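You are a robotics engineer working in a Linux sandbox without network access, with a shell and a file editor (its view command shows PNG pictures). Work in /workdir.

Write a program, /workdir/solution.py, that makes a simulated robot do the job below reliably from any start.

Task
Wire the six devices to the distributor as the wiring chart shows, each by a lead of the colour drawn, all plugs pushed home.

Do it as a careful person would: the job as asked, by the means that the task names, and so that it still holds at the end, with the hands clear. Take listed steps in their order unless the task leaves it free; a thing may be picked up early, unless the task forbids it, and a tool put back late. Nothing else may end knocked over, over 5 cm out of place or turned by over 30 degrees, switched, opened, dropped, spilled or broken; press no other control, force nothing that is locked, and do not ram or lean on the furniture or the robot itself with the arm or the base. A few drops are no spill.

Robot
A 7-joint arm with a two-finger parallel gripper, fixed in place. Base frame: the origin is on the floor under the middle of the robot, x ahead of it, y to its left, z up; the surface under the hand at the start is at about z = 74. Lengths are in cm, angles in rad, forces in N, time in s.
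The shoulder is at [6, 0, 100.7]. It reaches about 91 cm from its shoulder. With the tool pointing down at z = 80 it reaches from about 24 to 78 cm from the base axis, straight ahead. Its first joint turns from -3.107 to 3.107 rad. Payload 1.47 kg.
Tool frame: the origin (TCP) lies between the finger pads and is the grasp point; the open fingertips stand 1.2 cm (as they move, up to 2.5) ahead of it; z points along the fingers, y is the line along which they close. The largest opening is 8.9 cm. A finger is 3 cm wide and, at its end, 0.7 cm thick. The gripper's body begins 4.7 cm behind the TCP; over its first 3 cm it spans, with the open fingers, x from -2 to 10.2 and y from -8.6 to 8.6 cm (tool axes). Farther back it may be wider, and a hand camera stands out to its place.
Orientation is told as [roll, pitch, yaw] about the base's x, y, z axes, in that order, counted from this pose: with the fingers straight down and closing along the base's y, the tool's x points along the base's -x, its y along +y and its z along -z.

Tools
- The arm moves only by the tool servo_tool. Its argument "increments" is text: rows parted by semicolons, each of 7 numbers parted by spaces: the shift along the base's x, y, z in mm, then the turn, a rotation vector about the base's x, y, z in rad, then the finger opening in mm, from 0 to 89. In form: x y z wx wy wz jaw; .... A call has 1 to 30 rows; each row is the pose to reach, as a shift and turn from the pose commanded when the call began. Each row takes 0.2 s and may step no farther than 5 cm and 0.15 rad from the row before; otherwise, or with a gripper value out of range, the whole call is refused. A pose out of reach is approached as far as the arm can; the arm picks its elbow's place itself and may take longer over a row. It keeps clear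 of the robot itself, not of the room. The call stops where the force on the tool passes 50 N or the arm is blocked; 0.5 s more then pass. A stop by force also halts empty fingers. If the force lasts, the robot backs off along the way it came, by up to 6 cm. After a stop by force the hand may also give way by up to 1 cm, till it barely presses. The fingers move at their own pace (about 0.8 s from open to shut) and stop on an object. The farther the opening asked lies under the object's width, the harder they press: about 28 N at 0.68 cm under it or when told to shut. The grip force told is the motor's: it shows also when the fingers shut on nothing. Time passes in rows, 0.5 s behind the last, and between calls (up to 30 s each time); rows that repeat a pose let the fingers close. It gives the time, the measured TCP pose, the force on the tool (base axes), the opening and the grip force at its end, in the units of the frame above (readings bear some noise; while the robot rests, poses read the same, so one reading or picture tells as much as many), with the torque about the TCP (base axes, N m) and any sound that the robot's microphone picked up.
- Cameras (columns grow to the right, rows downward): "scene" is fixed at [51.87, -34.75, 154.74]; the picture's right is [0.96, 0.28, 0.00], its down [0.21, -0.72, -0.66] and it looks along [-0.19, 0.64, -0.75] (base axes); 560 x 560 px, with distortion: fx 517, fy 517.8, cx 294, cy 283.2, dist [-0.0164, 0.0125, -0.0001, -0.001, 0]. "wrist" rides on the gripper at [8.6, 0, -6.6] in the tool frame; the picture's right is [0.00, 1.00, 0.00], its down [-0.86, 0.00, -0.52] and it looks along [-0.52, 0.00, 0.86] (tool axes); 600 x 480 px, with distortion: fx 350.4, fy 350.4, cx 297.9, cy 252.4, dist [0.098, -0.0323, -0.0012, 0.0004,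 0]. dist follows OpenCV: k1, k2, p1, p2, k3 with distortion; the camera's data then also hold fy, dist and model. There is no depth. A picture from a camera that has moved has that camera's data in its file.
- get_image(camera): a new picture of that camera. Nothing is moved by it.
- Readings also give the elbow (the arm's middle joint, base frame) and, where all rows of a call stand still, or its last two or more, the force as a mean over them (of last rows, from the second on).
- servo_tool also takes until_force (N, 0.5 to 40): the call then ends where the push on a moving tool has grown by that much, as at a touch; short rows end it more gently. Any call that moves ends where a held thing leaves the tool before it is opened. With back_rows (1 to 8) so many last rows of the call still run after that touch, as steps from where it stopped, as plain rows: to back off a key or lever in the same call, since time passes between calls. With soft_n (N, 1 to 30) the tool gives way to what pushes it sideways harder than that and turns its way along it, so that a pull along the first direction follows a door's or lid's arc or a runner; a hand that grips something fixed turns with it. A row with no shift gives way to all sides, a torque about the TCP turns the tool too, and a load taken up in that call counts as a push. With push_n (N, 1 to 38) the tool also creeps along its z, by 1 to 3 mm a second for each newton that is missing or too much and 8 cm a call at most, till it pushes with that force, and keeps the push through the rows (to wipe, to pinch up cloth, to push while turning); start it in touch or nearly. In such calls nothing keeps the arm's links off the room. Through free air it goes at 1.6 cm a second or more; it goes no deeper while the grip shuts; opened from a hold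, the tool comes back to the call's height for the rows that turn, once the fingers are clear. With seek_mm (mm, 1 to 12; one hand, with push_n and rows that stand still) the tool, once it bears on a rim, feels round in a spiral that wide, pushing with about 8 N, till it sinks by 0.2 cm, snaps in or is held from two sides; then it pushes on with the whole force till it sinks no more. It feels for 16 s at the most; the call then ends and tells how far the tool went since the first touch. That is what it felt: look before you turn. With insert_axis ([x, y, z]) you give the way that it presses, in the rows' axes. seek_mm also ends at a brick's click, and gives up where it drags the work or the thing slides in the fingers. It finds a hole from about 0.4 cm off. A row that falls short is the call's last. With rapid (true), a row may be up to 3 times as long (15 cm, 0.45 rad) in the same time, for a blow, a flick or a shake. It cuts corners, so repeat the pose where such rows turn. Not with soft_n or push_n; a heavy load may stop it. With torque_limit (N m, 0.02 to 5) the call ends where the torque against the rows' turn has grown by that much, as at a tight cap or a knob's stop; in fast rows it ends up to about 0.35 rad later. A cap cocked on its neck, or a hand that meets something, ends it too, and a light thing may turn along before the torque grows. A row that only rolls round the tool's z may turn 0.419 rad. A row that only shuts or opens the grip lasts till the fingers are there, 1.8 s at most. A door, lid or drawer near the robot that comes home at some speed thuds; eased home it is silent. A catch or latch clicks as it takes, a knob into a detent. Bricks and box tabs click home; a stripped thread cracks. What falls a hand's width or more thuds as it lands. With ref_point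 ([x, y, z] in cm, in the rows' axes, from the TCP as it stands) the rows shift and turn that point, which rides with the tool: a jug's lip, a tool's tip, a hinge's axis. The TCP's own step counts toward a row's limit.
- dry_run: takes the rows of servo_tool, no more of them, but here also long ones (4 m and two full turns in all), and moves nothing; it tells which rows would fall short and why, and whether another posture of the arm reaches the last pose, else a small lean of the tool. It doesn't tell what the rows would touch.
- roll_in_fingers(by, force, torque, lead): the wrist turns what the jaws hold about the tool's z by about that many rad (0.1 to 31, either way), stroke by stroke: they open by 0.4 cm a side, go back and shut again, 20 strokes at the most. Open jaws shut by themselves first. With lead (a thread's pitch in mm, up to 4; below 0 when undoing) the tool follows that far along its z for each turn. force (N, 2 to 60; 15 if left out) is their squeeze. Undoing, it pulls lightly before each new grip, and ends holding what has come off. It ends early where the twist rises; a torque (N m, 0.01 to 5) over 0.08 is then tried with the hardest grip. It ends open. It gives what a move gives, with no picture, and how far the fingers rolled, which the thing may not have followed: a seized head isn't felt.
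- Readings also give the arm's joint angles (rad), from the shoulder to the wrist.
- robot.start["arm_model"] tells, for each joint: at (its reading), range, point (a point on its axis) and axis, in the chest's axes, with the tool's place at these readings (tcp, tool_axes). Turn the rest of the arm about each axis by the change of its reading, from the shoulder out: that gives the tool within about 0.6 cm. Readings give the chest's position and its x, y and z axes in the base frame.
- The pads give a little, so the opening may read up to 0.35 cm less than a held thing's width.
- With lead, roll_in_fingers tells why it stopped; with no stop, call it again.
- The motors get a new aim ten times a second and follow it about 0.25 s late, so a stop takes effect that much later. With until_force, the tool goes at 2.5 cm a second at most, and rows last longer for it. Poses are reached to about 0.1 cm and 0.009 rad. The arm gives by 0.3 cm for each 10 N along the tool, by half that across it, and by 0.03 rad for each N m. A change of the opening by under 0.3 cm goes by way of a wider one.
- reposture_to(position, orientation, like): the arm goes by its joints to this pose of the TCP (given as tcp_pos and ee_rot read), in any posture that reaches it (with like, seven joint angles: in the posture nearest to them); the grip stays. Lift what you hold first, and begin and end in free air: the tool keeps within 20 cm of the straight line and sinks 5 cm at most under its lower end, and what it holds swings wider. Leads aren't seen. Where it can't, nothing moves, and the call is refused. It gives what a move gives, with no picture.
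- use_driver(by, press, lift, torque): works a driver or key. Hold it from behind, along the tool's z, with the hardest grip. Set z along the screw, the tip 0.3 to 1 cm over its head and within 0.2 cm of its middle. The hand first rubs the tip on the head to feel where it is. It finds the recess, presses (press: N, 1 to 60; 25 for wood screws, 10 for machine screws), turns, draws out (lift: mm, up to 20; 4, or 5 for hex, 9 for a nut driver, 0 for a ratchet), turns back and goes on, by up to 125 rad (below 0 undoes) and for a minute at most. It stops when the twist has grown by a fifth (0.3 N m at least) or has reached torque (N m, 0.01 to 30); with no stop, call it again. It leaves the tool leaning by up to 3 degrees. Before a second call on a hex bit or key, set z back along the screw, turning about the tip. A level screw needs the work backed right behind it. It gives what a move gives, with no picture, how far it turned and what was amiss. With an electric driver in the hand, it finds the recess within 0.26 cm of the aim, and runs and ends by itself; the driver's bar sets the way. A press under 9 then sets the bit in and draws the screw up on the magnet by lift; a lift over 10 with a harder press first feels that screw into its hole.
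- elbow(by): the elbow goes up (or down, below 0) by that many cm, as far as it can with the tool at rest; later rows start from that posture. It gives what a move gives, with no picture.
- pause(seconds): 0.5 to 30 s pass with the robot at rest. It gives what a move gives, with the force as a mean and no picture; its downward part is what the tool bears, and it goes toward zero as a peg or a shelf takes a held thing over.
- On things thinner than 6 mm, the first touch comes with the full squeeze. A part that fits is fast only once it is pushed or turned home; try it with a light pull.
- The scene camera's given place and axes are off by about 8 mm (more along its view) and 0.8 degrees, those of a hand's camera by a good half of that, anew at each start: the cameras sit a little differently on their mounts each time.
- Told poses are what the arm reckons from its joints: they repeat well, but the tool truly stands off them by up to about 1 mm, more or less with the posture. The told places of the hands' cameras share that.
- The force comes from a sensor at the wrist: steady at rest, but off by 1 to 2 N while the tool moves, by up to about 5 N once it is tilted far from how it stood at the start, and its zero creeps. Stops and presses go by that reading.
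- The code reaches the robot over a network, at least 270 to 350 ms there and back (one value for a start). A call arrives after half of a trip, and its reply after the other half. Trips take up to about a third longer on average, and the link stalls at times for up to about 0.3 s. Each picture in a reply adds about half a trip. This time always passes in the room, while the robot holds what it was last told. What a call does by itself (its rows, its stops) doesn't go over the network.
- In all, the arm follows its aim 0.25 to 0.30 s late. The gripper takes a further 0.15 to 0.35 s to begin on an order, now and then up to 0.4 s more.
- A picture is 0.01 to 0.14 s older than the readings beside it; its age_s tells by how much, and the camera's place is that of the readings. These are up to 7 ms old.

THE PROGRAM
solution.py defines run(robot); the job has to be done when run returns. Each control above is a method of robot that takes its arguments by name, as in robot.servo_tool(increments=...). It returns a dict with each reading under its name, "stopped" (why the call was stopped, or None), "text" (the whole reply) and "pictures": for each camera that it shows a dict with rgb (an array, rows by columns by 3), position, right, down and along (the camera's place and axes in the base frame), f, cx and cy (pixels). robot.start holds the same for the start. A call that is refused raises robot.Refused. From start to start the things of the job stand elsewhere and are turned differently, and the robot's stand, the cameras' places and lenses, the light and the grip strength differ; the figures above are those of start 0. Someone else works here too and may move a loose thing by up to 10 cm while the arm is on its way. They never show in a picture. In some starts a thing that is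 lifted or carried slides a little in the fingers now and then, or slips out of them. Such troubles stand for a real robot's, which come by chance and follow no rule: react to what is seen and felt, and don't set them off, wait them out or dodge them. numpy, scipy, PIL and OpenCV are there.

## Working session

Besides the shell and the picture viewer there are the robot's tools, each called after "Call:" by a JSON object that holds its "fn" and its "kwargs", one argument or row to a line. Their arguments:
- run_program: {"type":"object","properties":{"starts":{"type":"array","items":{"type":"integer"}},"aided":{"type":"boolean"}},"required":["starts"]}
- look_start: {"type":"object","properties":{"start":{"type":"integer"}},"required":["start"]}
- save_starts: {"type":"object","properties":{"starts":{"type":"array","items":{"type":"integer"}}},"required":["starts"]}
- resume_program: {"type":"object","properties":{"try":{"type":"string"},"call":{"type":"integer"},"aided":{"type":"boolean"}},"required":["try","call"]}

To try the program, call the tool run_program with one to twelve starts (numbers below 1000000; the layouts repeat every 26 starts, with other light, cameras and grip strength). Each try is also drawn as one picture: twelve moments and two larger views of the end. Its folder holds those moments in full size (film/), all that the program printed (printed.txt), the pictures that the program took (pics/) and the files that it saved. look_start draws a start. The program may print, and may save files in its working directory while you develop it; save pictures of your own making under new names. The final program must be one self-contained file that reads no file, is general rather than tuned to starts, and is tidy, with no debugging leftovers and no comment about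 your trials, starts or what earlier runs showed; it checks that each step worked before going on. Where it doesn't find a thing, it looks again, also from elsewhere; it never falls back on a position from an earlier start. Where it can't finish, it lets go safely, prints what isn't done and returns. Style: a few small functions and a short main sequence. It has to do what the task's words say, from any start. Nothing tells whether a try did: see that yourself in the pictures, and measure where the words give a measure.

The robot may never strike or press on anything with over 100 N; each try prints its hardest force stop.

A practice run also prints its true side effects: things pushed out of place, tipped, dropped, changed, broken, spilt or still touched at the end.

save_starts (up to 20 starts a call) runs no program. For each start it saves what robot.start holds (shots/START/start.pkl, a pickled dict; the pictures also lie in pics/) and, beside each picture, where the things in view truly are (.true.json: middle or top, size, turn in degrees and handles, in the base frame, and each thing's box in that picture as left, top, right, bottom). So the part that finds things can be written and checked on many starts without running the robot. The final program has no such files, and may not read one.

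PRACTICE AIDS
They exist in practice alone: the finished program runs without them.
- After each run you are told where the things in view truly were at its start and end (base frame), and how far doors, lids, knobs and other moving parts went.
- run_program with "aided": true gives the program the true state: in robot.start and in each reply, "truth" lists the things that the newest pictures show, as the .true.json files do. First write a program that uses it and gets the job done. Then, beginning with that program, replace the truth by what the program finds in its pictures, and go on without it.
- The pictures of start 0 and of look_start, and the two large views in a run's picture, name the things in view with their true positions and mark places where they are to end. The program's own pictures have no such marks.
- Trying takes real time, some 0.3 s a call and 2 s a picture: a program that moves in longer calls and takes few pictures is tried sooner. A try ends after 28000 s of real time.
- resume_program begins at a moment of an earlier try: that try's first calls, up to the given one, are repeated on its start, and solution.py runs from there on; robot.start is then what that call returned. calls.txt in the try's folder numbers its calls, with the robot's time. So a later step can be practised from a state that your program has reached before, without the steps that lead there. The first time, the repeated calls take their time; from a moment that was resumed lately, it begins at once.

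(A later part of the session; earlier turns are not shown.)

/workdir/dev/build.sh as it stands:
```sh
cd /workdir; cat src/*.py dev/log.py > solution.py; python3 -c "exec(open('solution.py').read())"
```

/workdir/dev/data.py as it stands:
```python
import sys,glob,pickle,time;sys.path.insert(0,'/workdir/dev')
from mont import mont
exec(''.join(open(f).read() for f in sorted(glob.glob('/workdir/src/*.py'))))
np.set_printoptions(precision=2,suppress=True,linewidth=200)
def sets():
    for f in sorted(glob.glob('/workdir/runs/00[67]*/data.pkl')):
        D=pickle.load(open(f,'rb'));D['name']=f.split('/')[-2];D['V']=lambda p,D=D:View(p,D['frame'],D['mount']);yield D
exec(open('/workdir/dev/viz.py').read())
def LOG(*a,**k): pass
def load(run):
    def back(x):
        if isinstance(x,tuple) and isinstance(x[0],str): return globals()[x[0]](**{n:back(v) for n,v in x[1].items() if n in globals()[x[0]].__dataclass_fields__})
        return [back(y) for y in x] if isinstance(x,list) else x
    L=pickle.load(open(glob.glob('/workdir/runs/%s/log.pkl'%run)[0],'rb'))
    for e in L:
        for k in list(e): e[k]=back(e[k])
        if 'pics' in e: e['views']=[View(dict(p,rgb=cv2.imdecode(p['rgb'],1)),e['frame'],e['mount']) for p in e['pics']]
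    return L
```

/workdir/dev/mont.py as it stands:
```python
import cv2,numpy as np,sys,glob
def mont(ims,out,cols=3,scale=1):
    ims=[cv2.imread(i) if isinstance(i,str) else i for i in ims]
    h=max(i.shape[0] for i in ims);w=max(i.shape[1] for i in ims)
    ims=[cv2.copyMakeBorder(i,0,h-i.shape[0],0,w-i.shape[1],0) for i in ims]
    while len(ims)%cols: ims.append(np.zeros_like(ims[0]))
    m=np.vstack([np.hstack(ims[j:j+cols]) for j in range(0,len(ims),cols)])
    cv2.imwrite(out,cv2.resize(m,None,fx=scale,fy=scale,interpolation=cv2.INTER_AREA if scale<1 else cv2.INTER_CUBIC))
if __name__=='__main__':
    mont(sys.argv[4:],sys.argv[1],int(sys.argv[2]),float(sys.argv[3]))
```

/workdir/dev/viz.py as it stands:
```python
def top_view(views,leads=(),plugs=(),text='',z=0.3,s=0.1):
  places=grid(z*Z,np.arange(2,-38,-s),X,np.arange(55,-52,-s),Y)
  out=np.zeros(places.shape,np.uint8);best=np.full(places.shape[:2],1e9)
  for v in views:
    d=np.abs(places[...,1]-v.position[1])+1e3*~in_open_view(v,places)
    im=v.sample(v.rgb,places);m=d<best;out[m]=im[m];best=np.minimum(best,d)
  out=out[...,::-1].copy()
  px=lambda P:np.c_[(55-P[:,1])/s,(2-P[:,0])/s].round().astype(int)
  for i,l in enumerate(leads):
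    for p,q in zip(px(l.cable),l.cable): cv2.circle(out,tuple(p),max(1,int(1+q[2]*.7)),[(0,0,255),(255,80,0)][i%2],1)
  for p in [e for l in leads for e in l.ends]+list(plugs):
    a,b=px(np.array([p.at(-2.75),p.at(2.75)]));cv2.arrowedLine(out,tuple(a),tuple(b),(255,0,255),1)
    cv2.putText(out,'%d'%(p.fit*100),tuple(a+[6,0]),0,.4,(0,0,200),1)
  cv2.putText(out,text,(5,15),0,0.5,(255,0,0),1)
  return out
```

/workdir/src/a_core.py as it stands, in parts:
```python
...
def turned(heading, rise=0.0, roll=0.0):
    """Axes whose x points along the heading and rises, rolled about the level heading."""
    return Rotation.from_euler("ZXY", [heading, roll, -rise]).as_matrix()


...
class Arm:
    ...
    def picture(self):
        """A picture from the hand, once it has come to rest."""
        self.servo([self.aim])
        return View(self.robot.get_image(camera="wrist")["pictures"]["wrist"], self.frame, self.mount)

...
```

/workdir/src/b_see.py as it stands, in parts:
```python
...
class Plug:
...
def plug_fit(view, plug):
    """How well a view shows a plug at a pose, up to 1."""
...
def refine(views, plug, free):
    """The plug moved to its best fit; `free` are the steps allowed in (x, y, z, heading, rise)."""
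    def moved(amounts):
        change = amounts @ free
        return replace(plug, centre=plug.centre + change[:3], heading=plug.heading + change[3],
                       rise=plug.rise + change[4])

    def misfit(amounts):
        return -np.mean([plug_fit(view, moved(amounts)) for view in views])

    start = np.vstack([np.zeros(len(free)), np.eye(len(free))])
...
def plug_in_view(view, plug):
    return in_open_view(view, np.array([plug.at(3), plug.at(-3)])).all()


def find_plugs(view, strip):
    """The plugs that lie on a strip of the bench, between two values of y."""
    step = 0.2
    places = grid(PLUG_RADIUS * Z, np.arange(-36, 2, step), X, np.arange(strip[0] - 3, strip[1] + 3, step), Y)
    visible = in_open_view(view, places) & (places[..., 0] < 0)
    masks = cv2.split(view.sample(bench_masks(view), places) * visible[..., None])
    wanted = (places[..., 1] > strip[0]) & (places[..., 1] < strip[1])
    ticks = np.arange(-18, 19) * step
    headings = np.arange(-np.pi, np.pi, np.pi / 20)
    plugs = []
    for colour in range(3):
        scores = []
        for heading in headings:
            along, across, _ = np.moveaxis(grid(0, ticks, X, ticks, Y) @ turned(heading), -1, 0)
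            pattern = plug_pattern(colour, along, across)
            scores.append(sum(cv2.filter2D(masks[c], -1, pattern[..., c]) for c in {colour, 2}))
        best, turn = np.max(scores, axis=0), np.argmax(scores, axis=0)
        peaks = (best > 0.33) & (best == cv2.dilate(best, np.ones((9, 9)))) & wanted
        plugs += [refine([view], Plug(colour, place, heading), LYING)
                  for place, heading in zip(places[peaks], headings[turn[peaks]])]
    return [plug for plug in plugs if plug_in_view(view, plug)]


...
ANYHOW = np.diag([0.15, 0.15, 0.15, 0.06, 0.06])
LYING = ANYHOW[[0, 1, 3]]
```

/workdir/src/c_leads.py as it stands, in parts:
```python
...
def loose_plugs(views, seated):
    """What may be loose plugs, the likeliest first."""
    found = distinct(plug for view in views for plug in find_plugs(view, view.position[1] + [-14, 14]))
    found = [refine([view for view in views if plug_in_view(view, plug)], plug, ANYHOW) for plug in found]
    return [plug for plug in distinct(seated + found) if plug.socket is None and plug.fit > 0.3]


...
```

```bash
cd /workdir && sed -n '60,70p' runs/008_start31/calls.txt | cut -c1-300; ls runs/008_start31 | head -20; cat > /tmp/t.py <<'E'
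exec(open('dev/data.py').read())
for r in ('008_start21','008_start31'):
 for e in [e for e in load(r) if e['kind']=='survey']:
  print(e['frame'],e['mount'])
  T={tuple(t['centre']) for v in e['views'] for t in v.picture['truth'] if 'plug' in t['name']};T=np.array(list(T))
  d=[]
  for t in T:
    P=np.array([e['frame'][:3]+turned(e['frame'][3])@p.centre for p in e['plugs']]);d.append((P[np.linalg.norm(P-t,axis=1).argmin()]-t)@turned(e['frame'][3]))
  print(T[:,2],np.mean(d,0),np.std(d,0))
E
python3 /tmp/t.py; grep -n -i "touch" runs/00[2345]*/printed.txt | head
```

```text
60 107.8 s servo_tool
61 108.9 s servo_tool
62 109.3 s get_image
63 123.2 s servo_tool
64 125.2 s servo_tool
65 129.1 s servo_tool
66 130.3 s servo_tool
67 132.5 s servo_tool
68 134.6 s servo_tool
69 136.7 s reposture_to
70 139.5 s servo_tool
calls.txt
film
film.png
log.pkl
log.txt
pics
printed.txt
solution.py
top00.jpg
top01.jpg
[58.07  3.97 74.1  -0.  ] [-0.14 -0.21 -0.01  0.   -0.   -0.  ]
[74.7 74.7 74.7 74.7 74.7 74.7 74.8 74.7 74.7 74.7] [ 0.04 -0.05  0.05] [0.02 0.02 0.04]
[58.07  3.97 74.1  -0.  ] [-0.14 -0.21 -0.01  0.   -0.   -0.  ]
[74.7 74.7 74.7 74.7 74.7 74.7 74.8 74.7 74.7 74.7] [ 0.02 -0.03  0.07] [0.02 0.02 0.03]
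[52.41 36.82 74.12  0.79] [-0.29  0.07  1.08 -0.   -0.    0.  ]
[74.8 74.7 74.7 74.7 74.7 74.8 74.7 74.7 74.7 74.7] [ 0.04 -0.06  0.1 ] [0.04 0.02 0.08]
[52.41 36.82 74.12  0.79] [-0.29  0.07  1.08 -0.   -0.    0.  ]
[74.8 74.7 74.7 74.7 74.7 74.8 74.7 74.7 74.7 74.7] [ 0.02 -0.03  0.09] [0.04 0.03 0.07]
[52.4  36.8  74.31  0.79] [-0.26  0.1   0.9  -0.   -0.    0.  ]
[74.8 74.7 74.7 74.8 74.7 74.8 74.7 74.7 74.7 74.7] [ 0.02 -0.05  0.24] [0.04 0.03 0.07]
runs/005_start21/printed.txt:73:   tip rel [1.21 0.   0.14] {'stopped': 'stopped in row 3: it sank and bears again, or is held from two sides; the commanded pose is now the measured one', 'time_s': 208.4, 'tcp_pos': [56.2, -23.05, 81.08], 'ee_rot': [-0.005, -0.038, -3.136], 'contact_force': [-1.0, -1.3, -0.1], 'mean force': [-7.44, -1.04, 1.92], 'moment': [-0.08, -0.1, -0.04], 'finger_gap': 1.49, 'gripper_force': 27.9, 'joint angles': [-0.283, 0.496, -0.162, 1.843, 0.087, 0.848, -0.49], 'elbow': [23.49, -6.01, 124.0], "joints allow a turn about the tool's z of": [4.014, -3.142], 'the tool went since the first touch': [0.66, -0.04, 0.07], 'chest position': [0.01, -0.01, 100.68], 'chest axes': [[1.0, 0.0, 0.0], [0.0, 1.0, 0.0], [0.0, 0.0, 1.0]], 'heard': 'snap', 'stopped in row 3': 'it sank and bears again, or is held from two sides; the commanded pose is now the measured one', 'pictures': {}}
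runs/005_start21/printed.txt:86:   tip rel [1.2  0.15 0.12] {'stopped': 'stopped in row 3: it sank and bears again, or is held from two sides; the commanded pose is now the measured one', 'time_s': 233.9, 'tcp_pos': [56.19, -22.9, 81.06], 'ee_rot': [0.054, -0.022, 3.133], 'contact_force': [-1.8, 0.5, -0.9], 'mean force': [-7.54, -1.07, -0.99], 'moment': [0.0, 0.02, 0.03], 'finger_gap': 1.49, 'gripper_force': 27.4, 'joint angles': [-0.241, 0.473, -0.185, 1.892, 0.035, 0.784, -0.422], 'elbow': [23.2, -5.2, 124.39], "joints allow a turn about the tool's z of": [4.014, -3.316], 'the tool went since the first touch': [0.6, 0.14, 0.0], 'chest position': [0.01, -0.01, 100.68], 'chest axes': [[1.0, 0.0, 0.0], [0.0, 1.0, 0.0], [0.0, 0.0, 1.0]], 'heard': 'snap', 'stopped in row 3': 'it sank and bears again, or is held from two sides; the commanded pose is now the measured one', 'pictures': {}}
runs/005_start21/printed.txt:99:   tip rel [ 1.25 -0.02  0.18] {'stopped': 'stopped in row 3: it sank and bears again, or is held from two sides; the commanded pose is now the measured one', 'time_s': 257.1, 'tcp_pos': [56.24, -23.07, 81.12], 'ee_rot': [-0.014, -0.049, -3.135], 'contact_force': [-1.3, 0.0, 0.3], 'mean force': [-7.68, 0.7, 0.35], 'moment': [0.04, -0.04, -0.01], 'finger_gap': 1.49, 'gripper_force': 27.7, 'joint angles': [-0.29, 0.504, -0.155, 1.826, 0.087, 0.869, -0.492], 'elbow': [23.7, -6.07, 123.91], "joints allow a turn about the tool's z of": [4.014, -3.142], 'the tool went since the first touch': [1.15, 0.26, 0.51], 'chest position': [0.01, -0.01, 100.68], 'chest axes': [[1.0, 0.0001, 0.0], [-0.0001, 1.0, 0.0], [0.0, 0.0, 1.0]], 'heard': 'snap', 'stopped in row 3': 'it sank and bears again, or is held from two sides; the commanded pose is now the measured one', 'pictures':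 {}}
```

```bash
cd /workdir && cat > solution.py <<'E'
def run(robot):
    r=robot.start;print(r['tcp_pos'],r['finger_gap'])
    for jaw in (22,15):
        r=robot.servo_tool(increments='; '.join('0 0 %.2f 0 0 0 %d'%(-.7*k,jaw) for k in range(1,23)),until_force=4)
        print(r['tcp_pos'],r['contact_force'],r['stopped'],r['finger_gap'])
        for dz in (0,2,-1,-1,-1,-1,-1,-1,10):
            r=robot.servo_tool(increments='; '.join(['0 0 %.2f 0 0 0 %d'%(dz,jaw)]*3));print(dz,r['tcp_pos'][2],r['contact_force'][2],r.get('mean force'))
E
```

```text
(no output)
```

Call:
{"fn": "resume_program", "kwargs": {
  "try": "008_start31",
  "call": 64
}}

```text
start 31: the program ran to its end; ended at 160 s after 20 calls; force stops 0; side effects: none; picture: runs/009_start31/film.png
truly, at the start (base frame, cm): yellow lead middle [27.6, 34.4, 74.4]; yellow plug middle [29.4, 47.2, 74.7], turned -21.0 degrees; yellow plug middle [36.1, 44.0, 74.7], turned -26.0 degrees; green lead middle [12.0, 38.3, 74.3]; green plug middle [14.1, 51.1, 74.7], turned -26.0 degrees; green plug middle [20.9, 47.7, 74.7], turned -26.0 degrees; black lead middle [39.6, 10.1, 74.3]; black plug middle [46.4, 21.1, 74.7], turned -49.0 degrees; black plug middle [51.4, 15.4, 74.7], turned -49.0 degrees; yellow lead middle [58.9, -4.5, 74.3]; yellow plug middle [66.1, 6.2, 74.7], turned -51.0 degrees; yellow plug middle [70.9, 0.3, 74.7], turned -51.0 degrees; black lead middle [27.5, 24.9, 74.5]; black plug middle [36.3, 34.4, 74.8], turned -63.0 degrees; black plug middle [40.1, 27.7, 74.8], turned -57.0 degrees; green lead middle [38.6, 23.8, 74.3]
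truly, at the end (base frame, cm): green lead middle [12.0, 38.3, 74.3]; green plug middle [20.9, 47.7, 74.7], turned -26.0 degrees; black lead middle [39.6, 10.1, 74.3]; black plug middle [46.4, 21.1, 74.8], turned -49.0 degrees; black plug middle [51.4, 15.4, 74.7], turned -49.0 degrees; yellow lead middle [58.9, -4.5, 74.3]; yellow plug middle [66.1, 6.2, 74.7], turned -51.0 degrees; yellow plug middle [70.9, 0.3, 74.7], turned -51.0 degrees; black lead middle [27.5, 24.9, 74.5]; green lead middle [38.6, 23.8, 74.3]; green plug middle [46.3, 33.8, 74.7], turned -60.0 degrees; green plug middle [51.2, 27.8, 74.7], turned -56.0 degrees
[40.41, 13.5, 77.52] 2.16
[40.39, 13.49, 76.79] [-0.1, -0.6, 0.3] stopped in row 13: the force on the tool changed by as much as was asked; the commanded pose now lies on the row's line, as far along as the tool got 2.16
0 76.8 0.3 [-0.17, -0.53, 0.26]
2 76.96 -0.2 [-0.18, -0.48, -0.06]
-1 76.86 0.1 [-0.16, -0.4, 0.0]
-1 76.79 1.2 [-0.29, -0.44, 1.22]
-1 76.77 3.1 [-0.67, -0.66, 3.08]
-1 76.74 6.1 [-1.8, -1.55, 6.3]
-1 76.73 6.9 [-2.25, -1.86, 6.97]
-1 76.71 9.6 [-3.2, -2.45, 9.62]
10 77.4 -0.1 [-0.47, -0.54, 0.17]
[40.43, 13.48, 76.52] [-0.2, -0.7, 0.2] stopped in row 15: the force on the tool changed by as much as was asked; the commanded pose now lies on the row's line, as far along as the tool got 1.44
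0 76.52 0.4 [-0.1, -0.39, 0.35]
2 76.74 0.1 [-0.3, -0.58, 0.22]
-1 76.65 0.2 [-0.35, -0.47, 0.16]
-1 76.53 0.5 [-0.54, -0.47, 0.35]
-1 76.52 4.0 [-1.42, -0.93, 3.8]
-1 76.52 8.0 [-2.98, -1.57, 7.93]
-1 76.52 11.3 [-4.27, -2.07, 11.48]
-1 76.52 15.2 [-5.63, -2.58, 15.21]
10 77.15 0.0 [-0.36, -0.63, 0.37]
```

```bash
cd /workdir && python3 - <<'E'
s=open('src/b_see.py').read()
s=s.replace("""        return -np.mean([plug_fit(view, moved(amounts)) for view in views])
""","""        guess = moved(amounts)
        sunk = max(0.5 - guess.centre[2] + 1.65 * abs(guess.rise), 0)
        return sunk + guess.rise ** 4 - np.mean([plug_fit(view, guess) for view in views])
""").replace("np.arange(-36, 2, step)","np.arange(-35, 2, step)").replace("(places[..., 1] < strip[1])\n","(places[..., 1] < strip[1]) & (places[..., 0] > -32)\n")
open('src/b_see.py','w').write(s)
s=open('src/c_leads.py').read()
s=s.replace("""    found = [refine([view for view in views if plug_in_view(view, plug)], plug, ANYHOW) for plug in found]
""","""    showing = [[view for view in views if plug_in_view(view, plug)] for plug in found]
    found = [refine(some, plug, ANYHOW if len(some) > 1 else LYING) for some, plug in zip(showing, found)]
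""")
open('src/c_leads.py','w').write(s)
E
cat > /tmp/t.py <<'E'
exec(open('dev/data.py').read())
for r in ('008_start21','008_start31'):
 for e in [e for e in load(r) if e['kind']=='survey']:
  t=time.time();P=loose_plugs(e['views'],[]);print(round(time.time()-t,1),len(P),np.array([p.fit for p in P[9:18]]),P[12].centre,P[12].rise)
E
python3 /tmp/t.py; sh dev/build.sh
```

```text
5.0 22 [0.71 0.69 0.69 0.44 0.44 0.43 0.43 0.42 0.38] [-27.66 -49.24   0.75] 0.0
4.8 23 [0.71 0.71 0.69 0.43 0.42 0.41 0.4  0.38 0.38] [ -9.32 -49.18   0.75] 0.0
5.1 22 [0.71 0.71 0.71 0.44 0.44 0.43 0.38 0.37 0.36] [-19.17 -49.25   0.75] 0.0
5.0 22 [0.72 0.71 0.7  0.43 0.43 0.43 0.43 0.41 0.38] [-14.76 -49.19   0.75] 0.0
5.3 23 [0.71 0.71 0.7  0.44 0.43 0.43 0.43 0.42 0.37] [ -2.41 -49.27   0.75] 0.0
```

Call:
{"fn": "run_program", "kwargs": {
  "starts": [21,31],
  "aided": true
}}

```text
start 21: the program ran to its end; ended at 1117 s after 605 calls; force stops 1, the hardest at 50 N; side effects: none; picture: runs/010_start21/film.png
truly, at the start (base frame, cm): yellow lead middle [35.6, 18.8, 74.4]; yellow plug middle [45.0, 28.4, 74.7], turned -58.0 degrees; yellow plug middle [47.6, 21.4, 74.8], turned -55.0 degrees; green lead middle [36.3, 46.1, 74.3]; green plug middle [49.2, 46.7, 74.7], turned -105.0 degrees; green plug middle [47.2, 39.3, 74.7], turned -105.0 degrees; black lead middle [34.7, -21.9, 74.5]; black plug middle [43.5, -12.5, 74.7], turned -56.0 degrees; black plug middle [47.2, -18.9, 74.7], turned -61.0 degrees; yellow lead middle [36.7, -30.3, 74.4]; yellow plug middle [48.9, -26.7, 74.7], turned -90.0 degrees; yellow plug middle [49.1, -34.3, 74.7], turned -90.0 degrees; black lead middle [36.1, 15.4, 74.5]; black plug middle [50.1, 15.5, 74.7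], turned -99.0 degrees; black plug middle [45.7, 8.5, 74.7], turned -104.0 degrees; green lead middle [39.5, 1.8, 74.3]
truly, at the end (base frame, cm): yellow lead middle [46.7, 23.9, 76.3]; yellow plug middle [56.3, 37.9, 79.1], turned -87.0 degrees; yellow plug middle [56.4, 10.6, 79.0], turned -91.0 degrees; green lead middle [46.1, 20.5, 77.4]; green plug middle [56.4, 30.9, 79.0], turned -87.0 degrees; green plug middle [52.2, 7.6, 78.3], turned 42.0 degrees; black lead middle [44.9, -14.9, 76.6]; black plug middle [56.4, -7.0, 79.0], turned -90.0 degrees; black plug middle [56.4, -23.0, 79.1], turned -90.0 degrees; yellow lead middle [45.3, -5.0, 76.8]; yellow plug middle [56.3, 6.2, 78.9], turned -89.0 degrees; yellow plug middle [56.4, -16.0, 78.9], turned -90.0 degrees; black lead middle [44.8, 17.1, 76.3]; black plug middle [56.4, 23.9, 78.9], turned -88.0 degrees; black plug middle [56.4, 14.9, 78.9], turned -88.0 degrees; green lead middle [43.3, -4.2, 75.3]
Not done: not all leads could be made out
{'MOVE': 12, 'SEEK': 2} {'snap': 10} t 1116 814

start 31: the program ran to its end; ended at 1420 s after 762 calls; force stops 0; side effects: none; picture: runs/010_start31/film.png
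truly, at the start (base frame, cm): yellow lead middle [27.6, 34.4, 74.4]; yellow plug middle [29.4, 47.2, 74.7], turned -21.0 degrees; yellow plug middle [36.1, 44.0, 74.7], turned -26.0 degrees; green lead middle [12.0, 38.3, 74.3]; green plug middle [14.1, 51.1, 74.7], turned -26.0 degrees; green plug middle [20.9, 47.7, 74.7], turned -26.0 degrees; black lead middle [39.6, 10.1, 74.3]; black plug middle [46.4, 21.1, 74.7], turned -49.0 degrees; black plug middle [51.4, 15.4, 74.7], turned -49.0 degrees; yellow lead middle [58.9, -4.5, 74.3]; yellow plug middle [66.1, 6.2, 74.7], turned -51.0 degrees; yellow plug middle [70.9, 0.3, 74.7], turned -51.0 degrees; black lead middle [27.5, 24.9, 74.5]; black plug middle [36.3, 34.4, 74.8], turned -63.0 degrees; black plug middle [40.1, 27.7, 74.8], turned -57.0 degrees; green lead middle [38.6, 23.8, 74.3]
truly, at the end (base frame, cm): yellow lead middle [29.8, 42.9, 77.2]; green lead middle [35.6, 37.6, 77.4]; green plug middle [52.8, 34.1, 79.0], turned -45.0 degrees; black lead middle [56.3, 14.1, 76.6]; black plug middle [59.0, 27.9, 79.0], turned -45.0 degrees; black plug middle [70.3, 16.6, 79.0], turned -45.0 degrees; yellow lead middle [51.9, 23.8, 77.6]; yellow plug middle [49.7, 37.2, 79.0], turned -46.0 degrees; yellow plug middle [65.4, 21.5, 79.0], turned -45.0 degrees; black lead middle [31.5, 38.4, 76.7]; green lead middle [44.6, 23.4, 75.2]; green plug middle [55.6, 30.8, 78.8], turned -47.0 degrees; green plug middle [54.4, 27.4, 74.8], turned -51.0 degrees; wiring chart middle [59.1, 58.5, 87.3], turned -44.0 degrees
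Not done: too many tries
{'MOVE': 20, 'SEEK': 2} {'snap': 11} t 1419 980
```

```bash
cd /workdir; cat runs/010_start21/log.txt | cut -c1-170; python3 dev/mont.py tmp/m1.png 2 0.85 runs/010_start21/top0[1-9].jpg runs/010_start21/top1[0-2].jpg
```

```text
  43 survey  #0 doubt [ 5. 15.  6.  5.  9.  9.] minfit 0.69
  48    bench [-25 -10   0] -0.08 f[0.1 0.4 0.5]
  49    frame [58.08  3.96 74.03 -0.  ] [-0.14 -0.21  0.05  0.   -0.   -0.  ]
  65 survey  #1 doubt [ 6. 15.  6.  5.  9.  8.] minfit 0.68
  65 MOVE green [-5.84  0.09  0.7 ] h-0.12 r0.00 -> 7 clutter 0.0 trouble 0.3
  71    close [-0.   -0.    0.69] -0.00 -0.01 fit 0.73>0.73
  75    down [-0.07  0.02 -0.01] f[ 0.  -0.4  0. ]
  76    shut gap 1.49 [-0.07 -0.   -0.01] f[ 0.  -0.3  0.2]
  79    up gap 1.49 f[ 0.  -0.2 -0.3]
  80    over gap 1.49 f[ 0.4 -0.4  0. ]
  86    push [-0.24  0.01 -0.32] f[-16.5    1.18   3.1 ] free[-0.2  0.1 -0.1] []
  91    SEEK [ 0.1  -0.02 -0.15] f[-0.4  0.6  0.6] ['snap'] stopped in row 5: it sank and bears again, or is held from two sides; the commanded pose is now the measured o
  91    relaxed [ 0.1  -0.02 -0.15] f[-0.4  0.6  0.6] ['snap']
 110 survey  #2 doubt [ 5. 15.  6.  5.  9.  8.] minfit 0.53
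 110 MOVE black [-12.33   4.51   0.62] h-0.25 r0.00 -> 3 clutter 0.0 trouble 0.7
 116    close [-0.04  0.01  0.65] 0.00 -0.00 fit 0.71>0.74
 120    down [-0.03  0.01 -0.  ] f[ 0.5  0.1 -0.2]
 121    shut gap 1.49 [-0.04  0.   -0.01] f[ 0.5 -0.1  0. ]
 124    up gap 1.49 f[ 0.5  0.1 -0.1]
 125    over gap 1.49 f[ 0.6 -0.1 -0.1]
 131    push [ 0.05  0.02 -0.03] f[-13.2   -2.21   6.  ] free[ 0.  -0.2 -0.1] ['snap']
 135    relaxed [ 0.03 -0.   -0.04] f[-1.3  0.6 -1.5] ['snap']
 153 survey  #3 doubt [ 5.  6.  6.  5. 10.  8.] minfit 0.53
 153 MOVE yellow [-10.4   17.42   0.81] h0.60 r-0.04 -> 4 clutter 0.0 trouble 0.9
 159    close [-0.04  0.02  0.79] -0.00 -0.05 fit 0.71>0.77
 163    down [-0.02  0.01  0.01] f[0.3 0.2 0.3]
 164    shut gap 1.49 [-0.01  0.01  0.03] f[ 0.5 -0.1  0.2]
 167    up gap 1.49 f[ 0.3 -0.3 -0.7]
 168    over gap 1.49 f[ 0.2  0.2 -0.7]
 174    push [ 0.04 -0.   -0.07] f[-12.    -1.41   4.1 ] free[ 0.2  0.  -0.5] ['snap']
 178    relaxed [ 0.03 -0.02 -0.06] f[-2.7  1.1 -3.1] ['snap']
 196 survey  #4 doubt [6. 5. 6. 5. 9. 9.] minfit 0.53
 196 MOVE black [-3.29 14.36  0.64] h-0.02 r0.01 -> 2 clutter 0.0 trouble 0.5
 202    close [-0.04  0.01  0.63] 0.00 0.01 fit 0.76>0.70
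 206    down [-0.04  0.02  0.03] f[ 0.6 -0.1 -0.1]
 207    shut gap 1.49 [-0.04  0.02  0.03] f[ 0.6  0.  -0.1]
 210    up gap 1.49 f[ 0.2 -0.2 -0.5]
 211    over gap 1.49 f[ 0.2 -0.4 -0.2]
 217    push [ 0.05  0.03 -0.09] f[-9.9  -2.01  1.  ] free[ 0.3 -0.1 -0.2] ['snap']
 221    relaxed [ 0.03  0.01 -0.1 ] f[-1.4  1.  -2.1] ['snap']
 239 survey  #5 doubt [ 5.  5.  6.  6. 11.  9.] minfit 0.53
 239 MOVE black [-10.82 -22.9    0.56] h0.51 r0.02 -> 10 clutter 0.0 trouble 1.0
 245    close [-0.06  0.    0.7 ] -0.01 0.01 fit 0.72>0.71
 249    down [0.01 0.05 0.01] f[ 0.1 -0.3 -0.4]
 250    shut gap 1.49 [0.   0.05 0.01] f[0.1 0.  0. ]
 253    up gap 1.49 f[ 0.3 -0.3 -0.4]
 254    over gap 1.49 f[ 0.1 -0.5 -0.2]
 260    push [0.07 0.03 0.01] f[-15.     1.68   5.5 ] free[ 0.3 -0.1 -0.3] ['snap']
 264    relaxed [ 0.04  0.03 -0.02] f[ 0.6 -0.4 -2.5] ['snap']
 283 survey  #6 doubt [ 6.  5.  6.  5. 12. 10.] minfit 0.53
 283 MOVE yellow [-12.25  25.22   0.69] h0.80 r0.02 -> 0 clutter 0.0 trouble 4.1
 289    close [-0.04 -0.02  0.69] -0.00 -0.02 fit 0.69>0.77
 293    down [-0.   -0.03  0.04] f[ 0.2 -0.2  0.1]
 294    shut gap 1.49 [-0.   -0.04  0.03] f[ 0.4 -0.4  0.1]
 297    up gap 1.49 f[ 0.3 -0.3 -0.4]
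 298    over gap 1.49 f[ 0.2 -0.3 -0.2]
 303    push [0.04 0.01 0.06] f[-11.39  -5.01   4.  ] free[ 0.5 -0.4 -0.1] ['snap']
 307    relaxed [ 0.04 -0.02  0.05] f[-1.1  1.2 -2.1] ['snap']
 326 survey  #7 doubt [ 6.  5.  6.  6. 10.  9.] minfit 0.53
 326 MOVE green [-8.9  42.65  0.75] h-0.26 r0.01 -> 1 clutter 0.0 trouble 1.3
 332    close [-0.02  0.04  0.74] 0.00 -0.00 fit 0.74>0.75
 336    down [-0.02 -0.04 -0.04] f[0.4 0.  0.1]
 337    shut gap 1.49 [-0.02 -0.04 -0.01] f[ 0.3 -0.2  0.1]
 340    up gap 1.49 f[ 0.4  0.1 -0.3]
 341    over gap 1.51 f[ 0.1  0.1 -0.3]
 346    push [0.01 0.02 0.02] f[-12.2   -3.01   5.  ] free[ 0.8  0.1 -0.3] ['snap']
 350    relaxed [-0.   -0.    0.01] f[-0.5  2.1 -3.8] ['snap']
 368 survey  #8 doubt [ 7.  5.  6.  8. 10.  9.] minfit 0.54
 368 MOVE black [-11.35 -13.11   0.78] h0.63 r0.07 -> 8 clutter 1.8 trouble 9.2
 374    close [-0.04 -0.06  0.67] -0.02 -0.02 fit 0.64>0.70
 378    down [0.05 0.02 0.1 ] f[-0.7 -0.1  2.3]
 379    shut gap 1.49 [0.04 0.06 0.09] f[-1.2  1.   2.8]
 382    up gap 1.49 f[ 0.4 -0.1 -0.6]
 383    over gap 1.49 f[-0.2 -0.3 -0.3]
 388    push [0.04 0.01 0.01] f[-0.7 -0.4  0.4] free[ 0.3 -0.2 -0.6] ['snap']
 388    relaxed [0.04 0.01 0.01] f[-0.7 -0.4  0.4] ['snap']
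 407 survey  #9 doubt [ 7.  5.  6.  8.  9. 11.] minfit 0.51
 407 MOVE yellow [ -7.23 -35.84   0.73] h-0.81 r0.05 -> 5 clutter 0.2 trouble 1.6
 413    close [-0.02 -0.02  0.73] 0.00 -0.02 fit 0.72>0.76
 417    down [-0.01 -0.02 -0.07] f[0.2 0.  0.1]
 418    shut gap 1.49 [-0.01 -0.01 -0.05] f[-0.2 -0.1  0.2]
 421    up gap 1.49 f[0.3 0.1 0. ]
 422    over gap 1.49 f[-0.3 -0.1 -0.1]
 427    push [ 0.08  0.01 -0.05] f[-11.6   -0.41   4.2 ] free[-0.2  0.2  0. ] ['snap']
 431    relaxed [ 0.06 -0.   -0.06] f[-2.2  0.6 -1.5] ['snap']
 449 survey  #10 doubt [ 6.  5. 10.  7.  9.  9.] minfit 0.52
 449 MOVE yellow [-10.01 -25.99   0.67] h-1.04 r0.01 -> 9 clutter 8.5 trouble 26.4
 455    close [-0.04 -0.01  0.81] 0.00 -0.01 fit 0.65>0.70
 459    down [ 0.08 -0.    0.41] f[ 0.2 -0.1  2. ]
 460 STOPPED stopped in row 2: the force on the tool passed its limit at 50 N (the readings are from after the stop); the commanded pose is now the measured one
 460    shut gap 0.43 [ 0.05 -0.14  1.06] f[2.3 0.1 1.4]
 478 survey  #11 doubt [ 7.  5. 10.  8. 10.  9.] minfit 0.53
 478 MOVE yellow [ -8.53 -24.83   0.76] h-1.05 r0.04 -> 9 clutter 5.7 trouble 18.0
 484    close [-0.03 -0.02  0.68] 0.01 -0.03 fit 0.68>0.70
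 488    down [-0.   -0.05  0.09] f[1.3 0.2 2.5]
 489    shut gap 1.49 [-0.   -0.03  0.01] f[ 0.  -0.1  2.1]
 492    up gap 1.49 f[ 0.  -0.1 -0.4]
 493    over gap 1.49 f[-0.   0.1 -0.1]
 498    push [ 0.07  0.01 -0.08] f[-11.1    1.39   3.7 ] free[ 0.2 -0.1  0.3] ['snap']
 502    relaxed [ 0.05  0.02 -0.09] f[ 0.2 -0.1 -2.4] ['snap']
 521 survey  #12 doubt [7. 5. 9. 8. 9. 9.] minfit 0.52
 521 MOVE green [-5.7  32.6   0.72] h0.89 r0.03 -> 6 clutter 10.9 trouble 33.5
 527    close [-0.06  0.01  0.94] 0.03 0.10 fit 0.70>0.67
 531    down [0.05 0.1  0.32] f[0.9 0.6 5.1]
 532    shut gap 1.51 [-0.06  0.2   0.25] f[-0.4  1.3  5.4]
 535    up gap 1.49 f[ 0.2 -0.6 -0.5]
 536    over gap 1.49 f[0.3 1.2 0.1]
 541    push [ 0.37  0.06 -0.12] f[-4.5  0.7  0.8] free[ 0.1  1.2 -0.1] []
 545    SEEK [ 0.4   1.33 -0.13] f[-6.4  -1.51 -3.4 ] [] None
 549    relaxed [0.37 1.47 0.06] f[-2.5  0.9 -0.7] []
 551    up gap 1.49 f[-0.3  1.2 -0.6]
 552 STOPPED stopped in row 7: the held thing left the tool; the commanded pose is now the measured one
 552    over gap 0.00 f[-0.4  2.3 -1.5]
 571 survey  #13 doubt [] minfit 0.00
 588 survey  #14 doubt [] minfit 0.00
 605 survey  #15 doubt [] minfit 0.00
```

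View /workdir/tmp/m1.png

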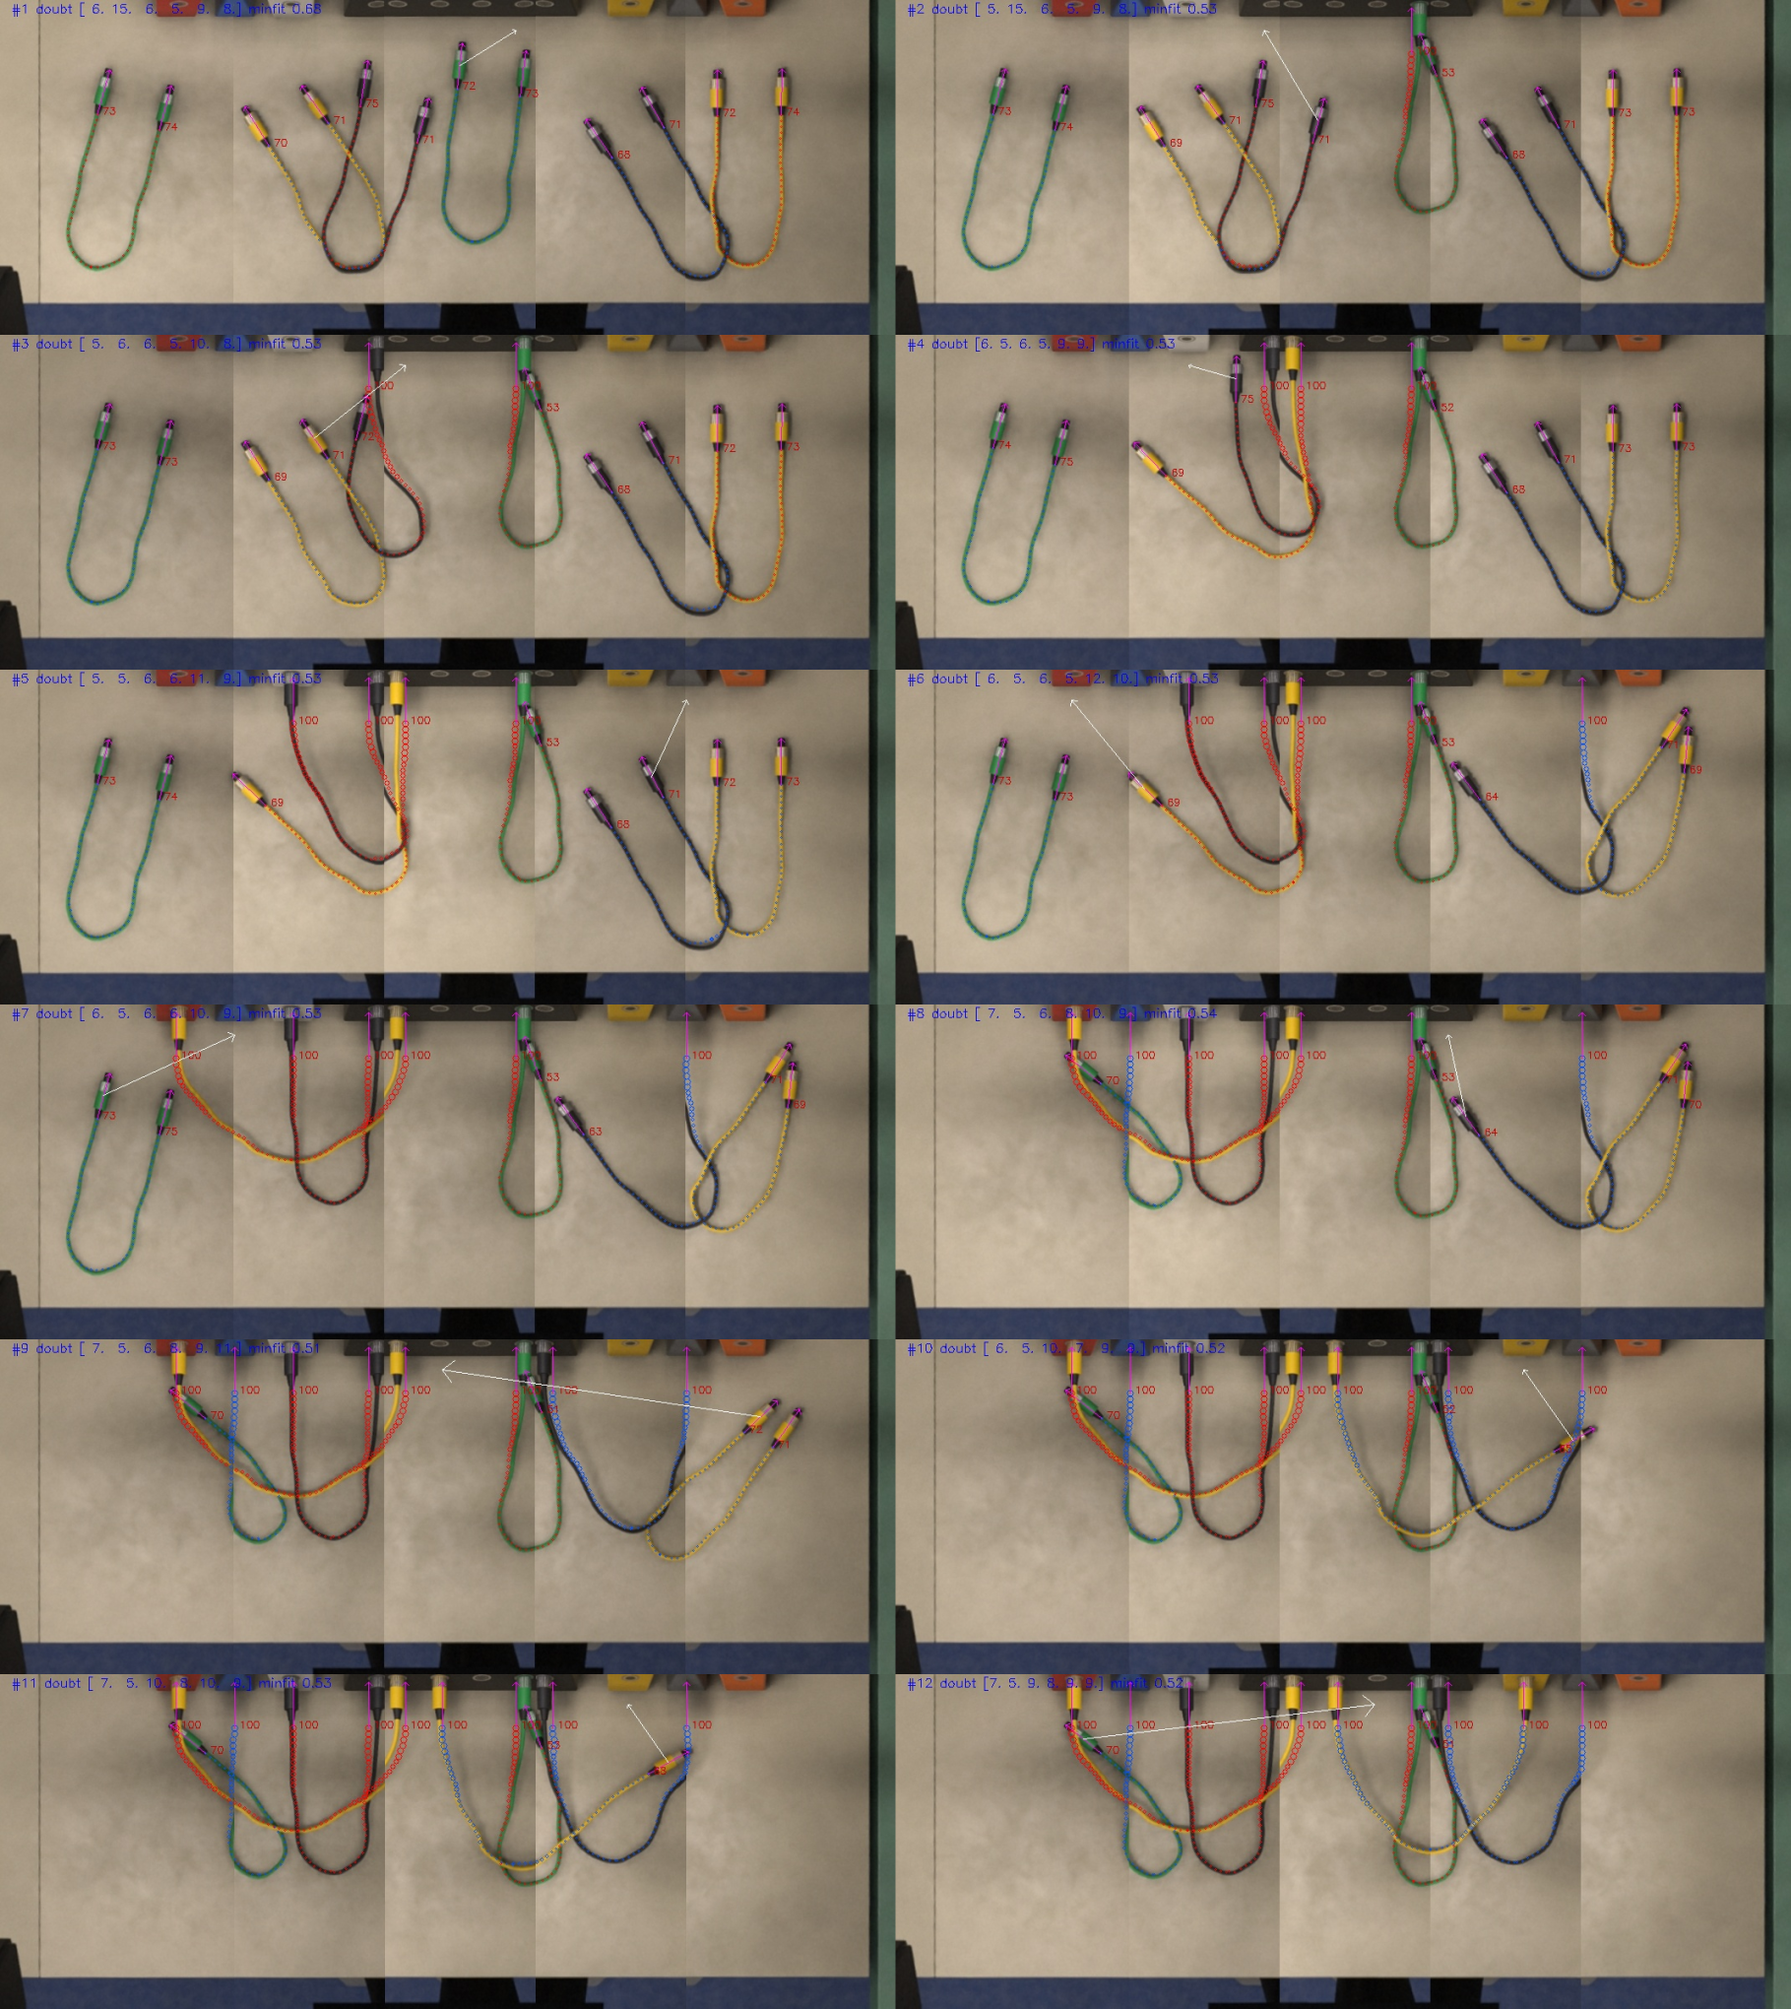

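```bash
cd /workdir && grep -v -E "survey|relaxed| up | over " runs/010_start31/log.txt | cut -c1-130; python3 dev/mont.py tmp/m1.png 2 0.8 runs/010_start31/top0[1-9].jpg runs/010_start31/top1[0-29].jpg
```

```text
  50    bench [-25 -19   0] -0.19 f[-0.85  0.    0.1 ]
  51    frame [52.4  36.83 74.03  0.79] [-0.29  0.06  1.16 -0.   -0.    0.  ]
  67 MOVE black [-15.34  -6.91   0.68] h-0.06 r0.01 -> 8 clutter 0.0 trouble 1.0
  73    close [-0.01  0.07  0.7 ] -0.00 0.00 fit 0.73>0.70
  77    down [-0.03 -0.03 -0.06] f[-0.42 -0.14  0.1 ]
  78    shut gap 1.48 [-0.03 -0.03 -0.05] f[-0.64  0.35  0.3 ]
  88    push [ 0.01 -0.01  0.02] f[-15.84   2.55   6.  ] free[-0.5  -0.35 -0.1 ] ['snap']
 110 MOVE green [-6.5   2.12  0.68] h-0.26 r0.01 -> 7 clutter 0.0 trouble 0.1
 116    close [0.04 0.06 0.77] 0.00 -0.01 fit 0.73>0.74
 120    down [-0.07 -0.04  0.01] f[-0.71  0.85 -0.1 ]
 121    shut gap 1.48 [-0.1  -0.03 -0.02] f[-0.28  0.71 -0.3 ]
 130    push [-0.24 -0.   -0.14] f[ 1.13  0.85 -1.8 ] free[-0.64  0.5  -0.6 ] []
 132    SEEK [ 0.15 -0.02  0.01] f[-1.27  0.85 -0.9 ] ['snap'] stopped in row 5: it sank and bears again, or is held from two side
 151 MOVE black [-10.69 -20.31   0.69] h-0.52 r0.01 -> 10 clutter 0.0 trouble 0.9
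 157    close [-0.02  0.08  0.67] 0.00 -0.00 fit 0.74>0.73
 161    down [-0.03 -0.05  0.02] f[-0.57  0.57  0.4 ]
 162    shut gap 1.48 [-0.03 -0.03  0.03] f[-0.64  0.78  0.5 ]
 172    push [-0.01 -0.01  0.03] f[-14.78   5.31   4.5 ] free[-1.13  0.28 -0.1 ] ['snap']
 194 MOVE black [-12.98   9.58   0.64] h-0.33 r-0.03 -> 2 clutter 0.0 trouble 1.3
 200    close [-0.    0.07  0.7 ] 0.00 -0.02 fit 0.71>0.75
 204    down [ 0.02 -0.01  0.02] f[-0.28 -0.14  0.  ]
 205    shut gap 1.48 [ 0.02 -0.02  0.02] f[-0.14 -0.14  0.3 ]
 215    push [ 0.04 -0.01  0.02] f[-14.99  -1.55   6.4 ] free[-0.42  0.   -0.4 ] ['snap']
 238 MOVE yellow [-6.49 16.68  0.67] h0.34 r0.00 -> 4 clutter 0.0 trouble 0.7
 244    close [0.01 0.06 0.69] -0.01 -0.01 fit 0.72>0.76
 248    down [0.04 0.05 0.02] f[-0.71  0.   -0.2 ]
 249    shut gap 1.48 [0.03 0.04 0.01] f[-0.57  0.14 -0.2 ]
 259    push [ 0.06  0.03 -0.02] f[-14.78   1.21   5.7 ] free[-0.71  0.28 -0.6 ] ['snap']
 282 MOVE green [-14.6   29.92   0.62] h0.32 r-0.00 -> 6 clutter 0.0 trouble 1.3
 288    close [0.02 0.04 0.68] 0.00 -0.01 fit 0.75>0.75
 292    down [0.02 0.   0.05] f[ 0.07 -0.64  0.6 ]
 293    shut gap 1.48 [ 0.02 -0.01  0.05] f[-0.07 -0.64  0.5 ]
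 303    push [ 0.03 -0.    0.03] f[-13.36   0.64   5.5 ] free[ 0.07 -0.07  0.  ] ['snap']
 325 MOVE yellow [-12.75 -38.96   0.88] h-0.11 r-0.00 -> 9 clutter 0.0 trouble 1.4
 331    close [0.01 0.02 0.72] 0.00 -0.01 fit 0.74>0.77
 335    down [ 0.    0.   -0.01] f[ 0.07 -0.21  0.1 ]
 336    shut gap 1.48 [ 0.01 -0.    0.02] f[-0.14 -0.28  0.2 ]
 345    push [ 0.06 -0.01  0.01] f[-12.87   1.98   4.6 ] free[-0.42 -0.42 -0.2 ] ['snap']
 367 MOVE yellow [-9.54 24.13  0.64] h0.35 r0.00 -> 0 clutter 0.0 trouble 4.0
 373    close [0.01 0.05 0.76] -0.00 -0.02 fit 0.71>0.76
 377    down [0.01 0.   0.03] f[-0.5  -0.35 -0.3 ]
 378    shut gap 1.48 [0.02 0.01 0.02] f[-0.42 -0.57 -0.2 ]
 388    push [0.08 0.02 0.03] f[-13.29  -4.38   4.1 ] free[-0.57 -0.42 -0.5 ] ['snap']
 411 MOVE yellow [ -8.78 -29.93   0.69] h-0.70 r0.02 -> 5 clutter 0.2 trouble 4.6
 417    close [0.02 0.06 0.79] 0.00 -0.01 fit 0.73>0.79
 421    down [0.02 0.04 0.01] f[-0.71 -0.14  0.2 ]
 422    shut gap 1.48 [0.01 0.03 0.01] f[-0.42 -0.42  0.2 ]
 431    push [-0.34  0.   -0.08] f[-1.7  -1.27 -0.8 ] free[-0.42 -0.99 -0.4 ] []
 432    SEEK [ 0.16 -0.06  0.16] f[-1.77 -0.64  0.2 ] ['snap'] stopped in row 5: it sank and bears again, or is held from two side
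 451 MOVE green [-18.    24.8    0.69] h1.21 r-0.03 -> 1 clutter 1.2 trouble 4.5
 457    close [-0.02  0.06  0.8 ] 0.01 -0.03 fit 0.68>0.78
 461    down [ 0.01  0.03 -0.02] f[-0.42 -1.41  0.3 ]
 462    shut gap 1.48 [-0.01  0.03 -0.01] f[-0.14 -1.84  0.  ]
 472    push [ 0.03 -0.    0.04] f[-16.97  -2.68   6.5 ] free[ 0.21 -1.2   0.  ] ['snap']
 495 MOVE green [-5.48 -7.96  0.66] h-0.12 r0.02 -> 11 clutter 8.8 trouble 25.9
 501    close [-0.03  0.06  0.78] -0.00 0.01 fit 0.67>0.55
 518 MOVE black [-12.96  -4.17   0.98] h-1.15 r0.01 -> 3 clutter 9.4 trouble 29.0
 524    close [-0.01  0.06  0.76] -0.01 -0.04 fit 0.69>0.73
 528    down [ 0.05 -0.02  0.31] f[ 0.35 -1.49  1.6 ]
 529    shut gap 1.48 [ 0.07 -0.02  0.34] f[ 0.49 -1.2   1.7 ]
 539    push [0.07 0.04 0.04] f[-13.72  -2.4    7.8 ] free[-0.   -1.27  0.3 ] ['snap']
 561 MOVE green [-5.27 -8.19  0.67] h-0.10 r0.02 -> 11 clutter 7.7 trouble 23.5
 567    close [-0.   -0.    0.96] -0.03 0.07 fit 0.65>0.60
 570    down [-0.02 -0.    3.55] f[-0.14 -0.71  0.9 ]
 588 MOVE green [-5.29 -8.18  0.68] h-0.10 r0.02 -> 11 clutter 8.1 trouble 24.7
 594    close [ 0.01 -0.01  0.89] -0.02 0.06 fit 0.65>0.59
 597    down [-0.03 -0.02  3.71] f[-0.92 -1.06  2.5 ]
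 615 MOVE green [-5.28 -8.18  0.64] h-0.10 r0.03 -> 11 clutter 8.2 trouble 25.0
 621    close [0.04 0.01 0.91] -0.02 0.05 fit 0.64>0.60
 624    down [ 0.07 -0.01  3.55] f[-1.41 -1.13  3.  ]
 642 MOVE green [-5.3  -8.2   0.76] h-0.10 r0.02 -> 11 clutter 8.0 trouble 24.3
 648    close [0.05 0.01 0.94] -0.01 0.04 fit 0.64>0.61
 651    down [-0.04 -0.    3.64] f[-1.27 -0.85  3.1 ]
 670 MOVE green [-5.28 -8.2   0.7 ] h-0.10 r0.03 -> 11 clutter 8.1 trouble 24.9
 676    close [0.04 0.03 0.8 ] -0.01 0.02 fit 0.65>0.60
 679    down [-0.03 -0.12  3.88] f[-0.85 -1.84  2.8 ]
 697 MOVE green [-5.27 -8.19  0.71] h-0.10 r0.03 -> 11 clutter 7.8 trouble 23.7
 703    close [0.03 0.01 0.94] -0.02 0.06 fit 0.64>0.61
 706    down [0.03 0.02 3.58] f[-1.06 -1.34  3.6 ]
 724 MOVE green [-5.28 -8.19  0.69] h-0.10 r0.02 -> 11 clutter 8.2 trouble 24.9
 730    close [0.05 0.   0.91] -0.02 0.05 fit 0.64>0.59
 733    down [0.04 0.04 3.43] f[-1.13 -1.13  3.5 ]
 751 MOVE green [-5.27 -8.19  0.71] h-0.10 r0.03 -> 11 clutter 8.3 trouble 25.2
 757    close [0.04 0.01 0.91] -0.02 0.05 fit 0.63>0.61
 760    down [-0.02 -0.11  3.45] f[-1.49 -1.91  3.4 ]
```

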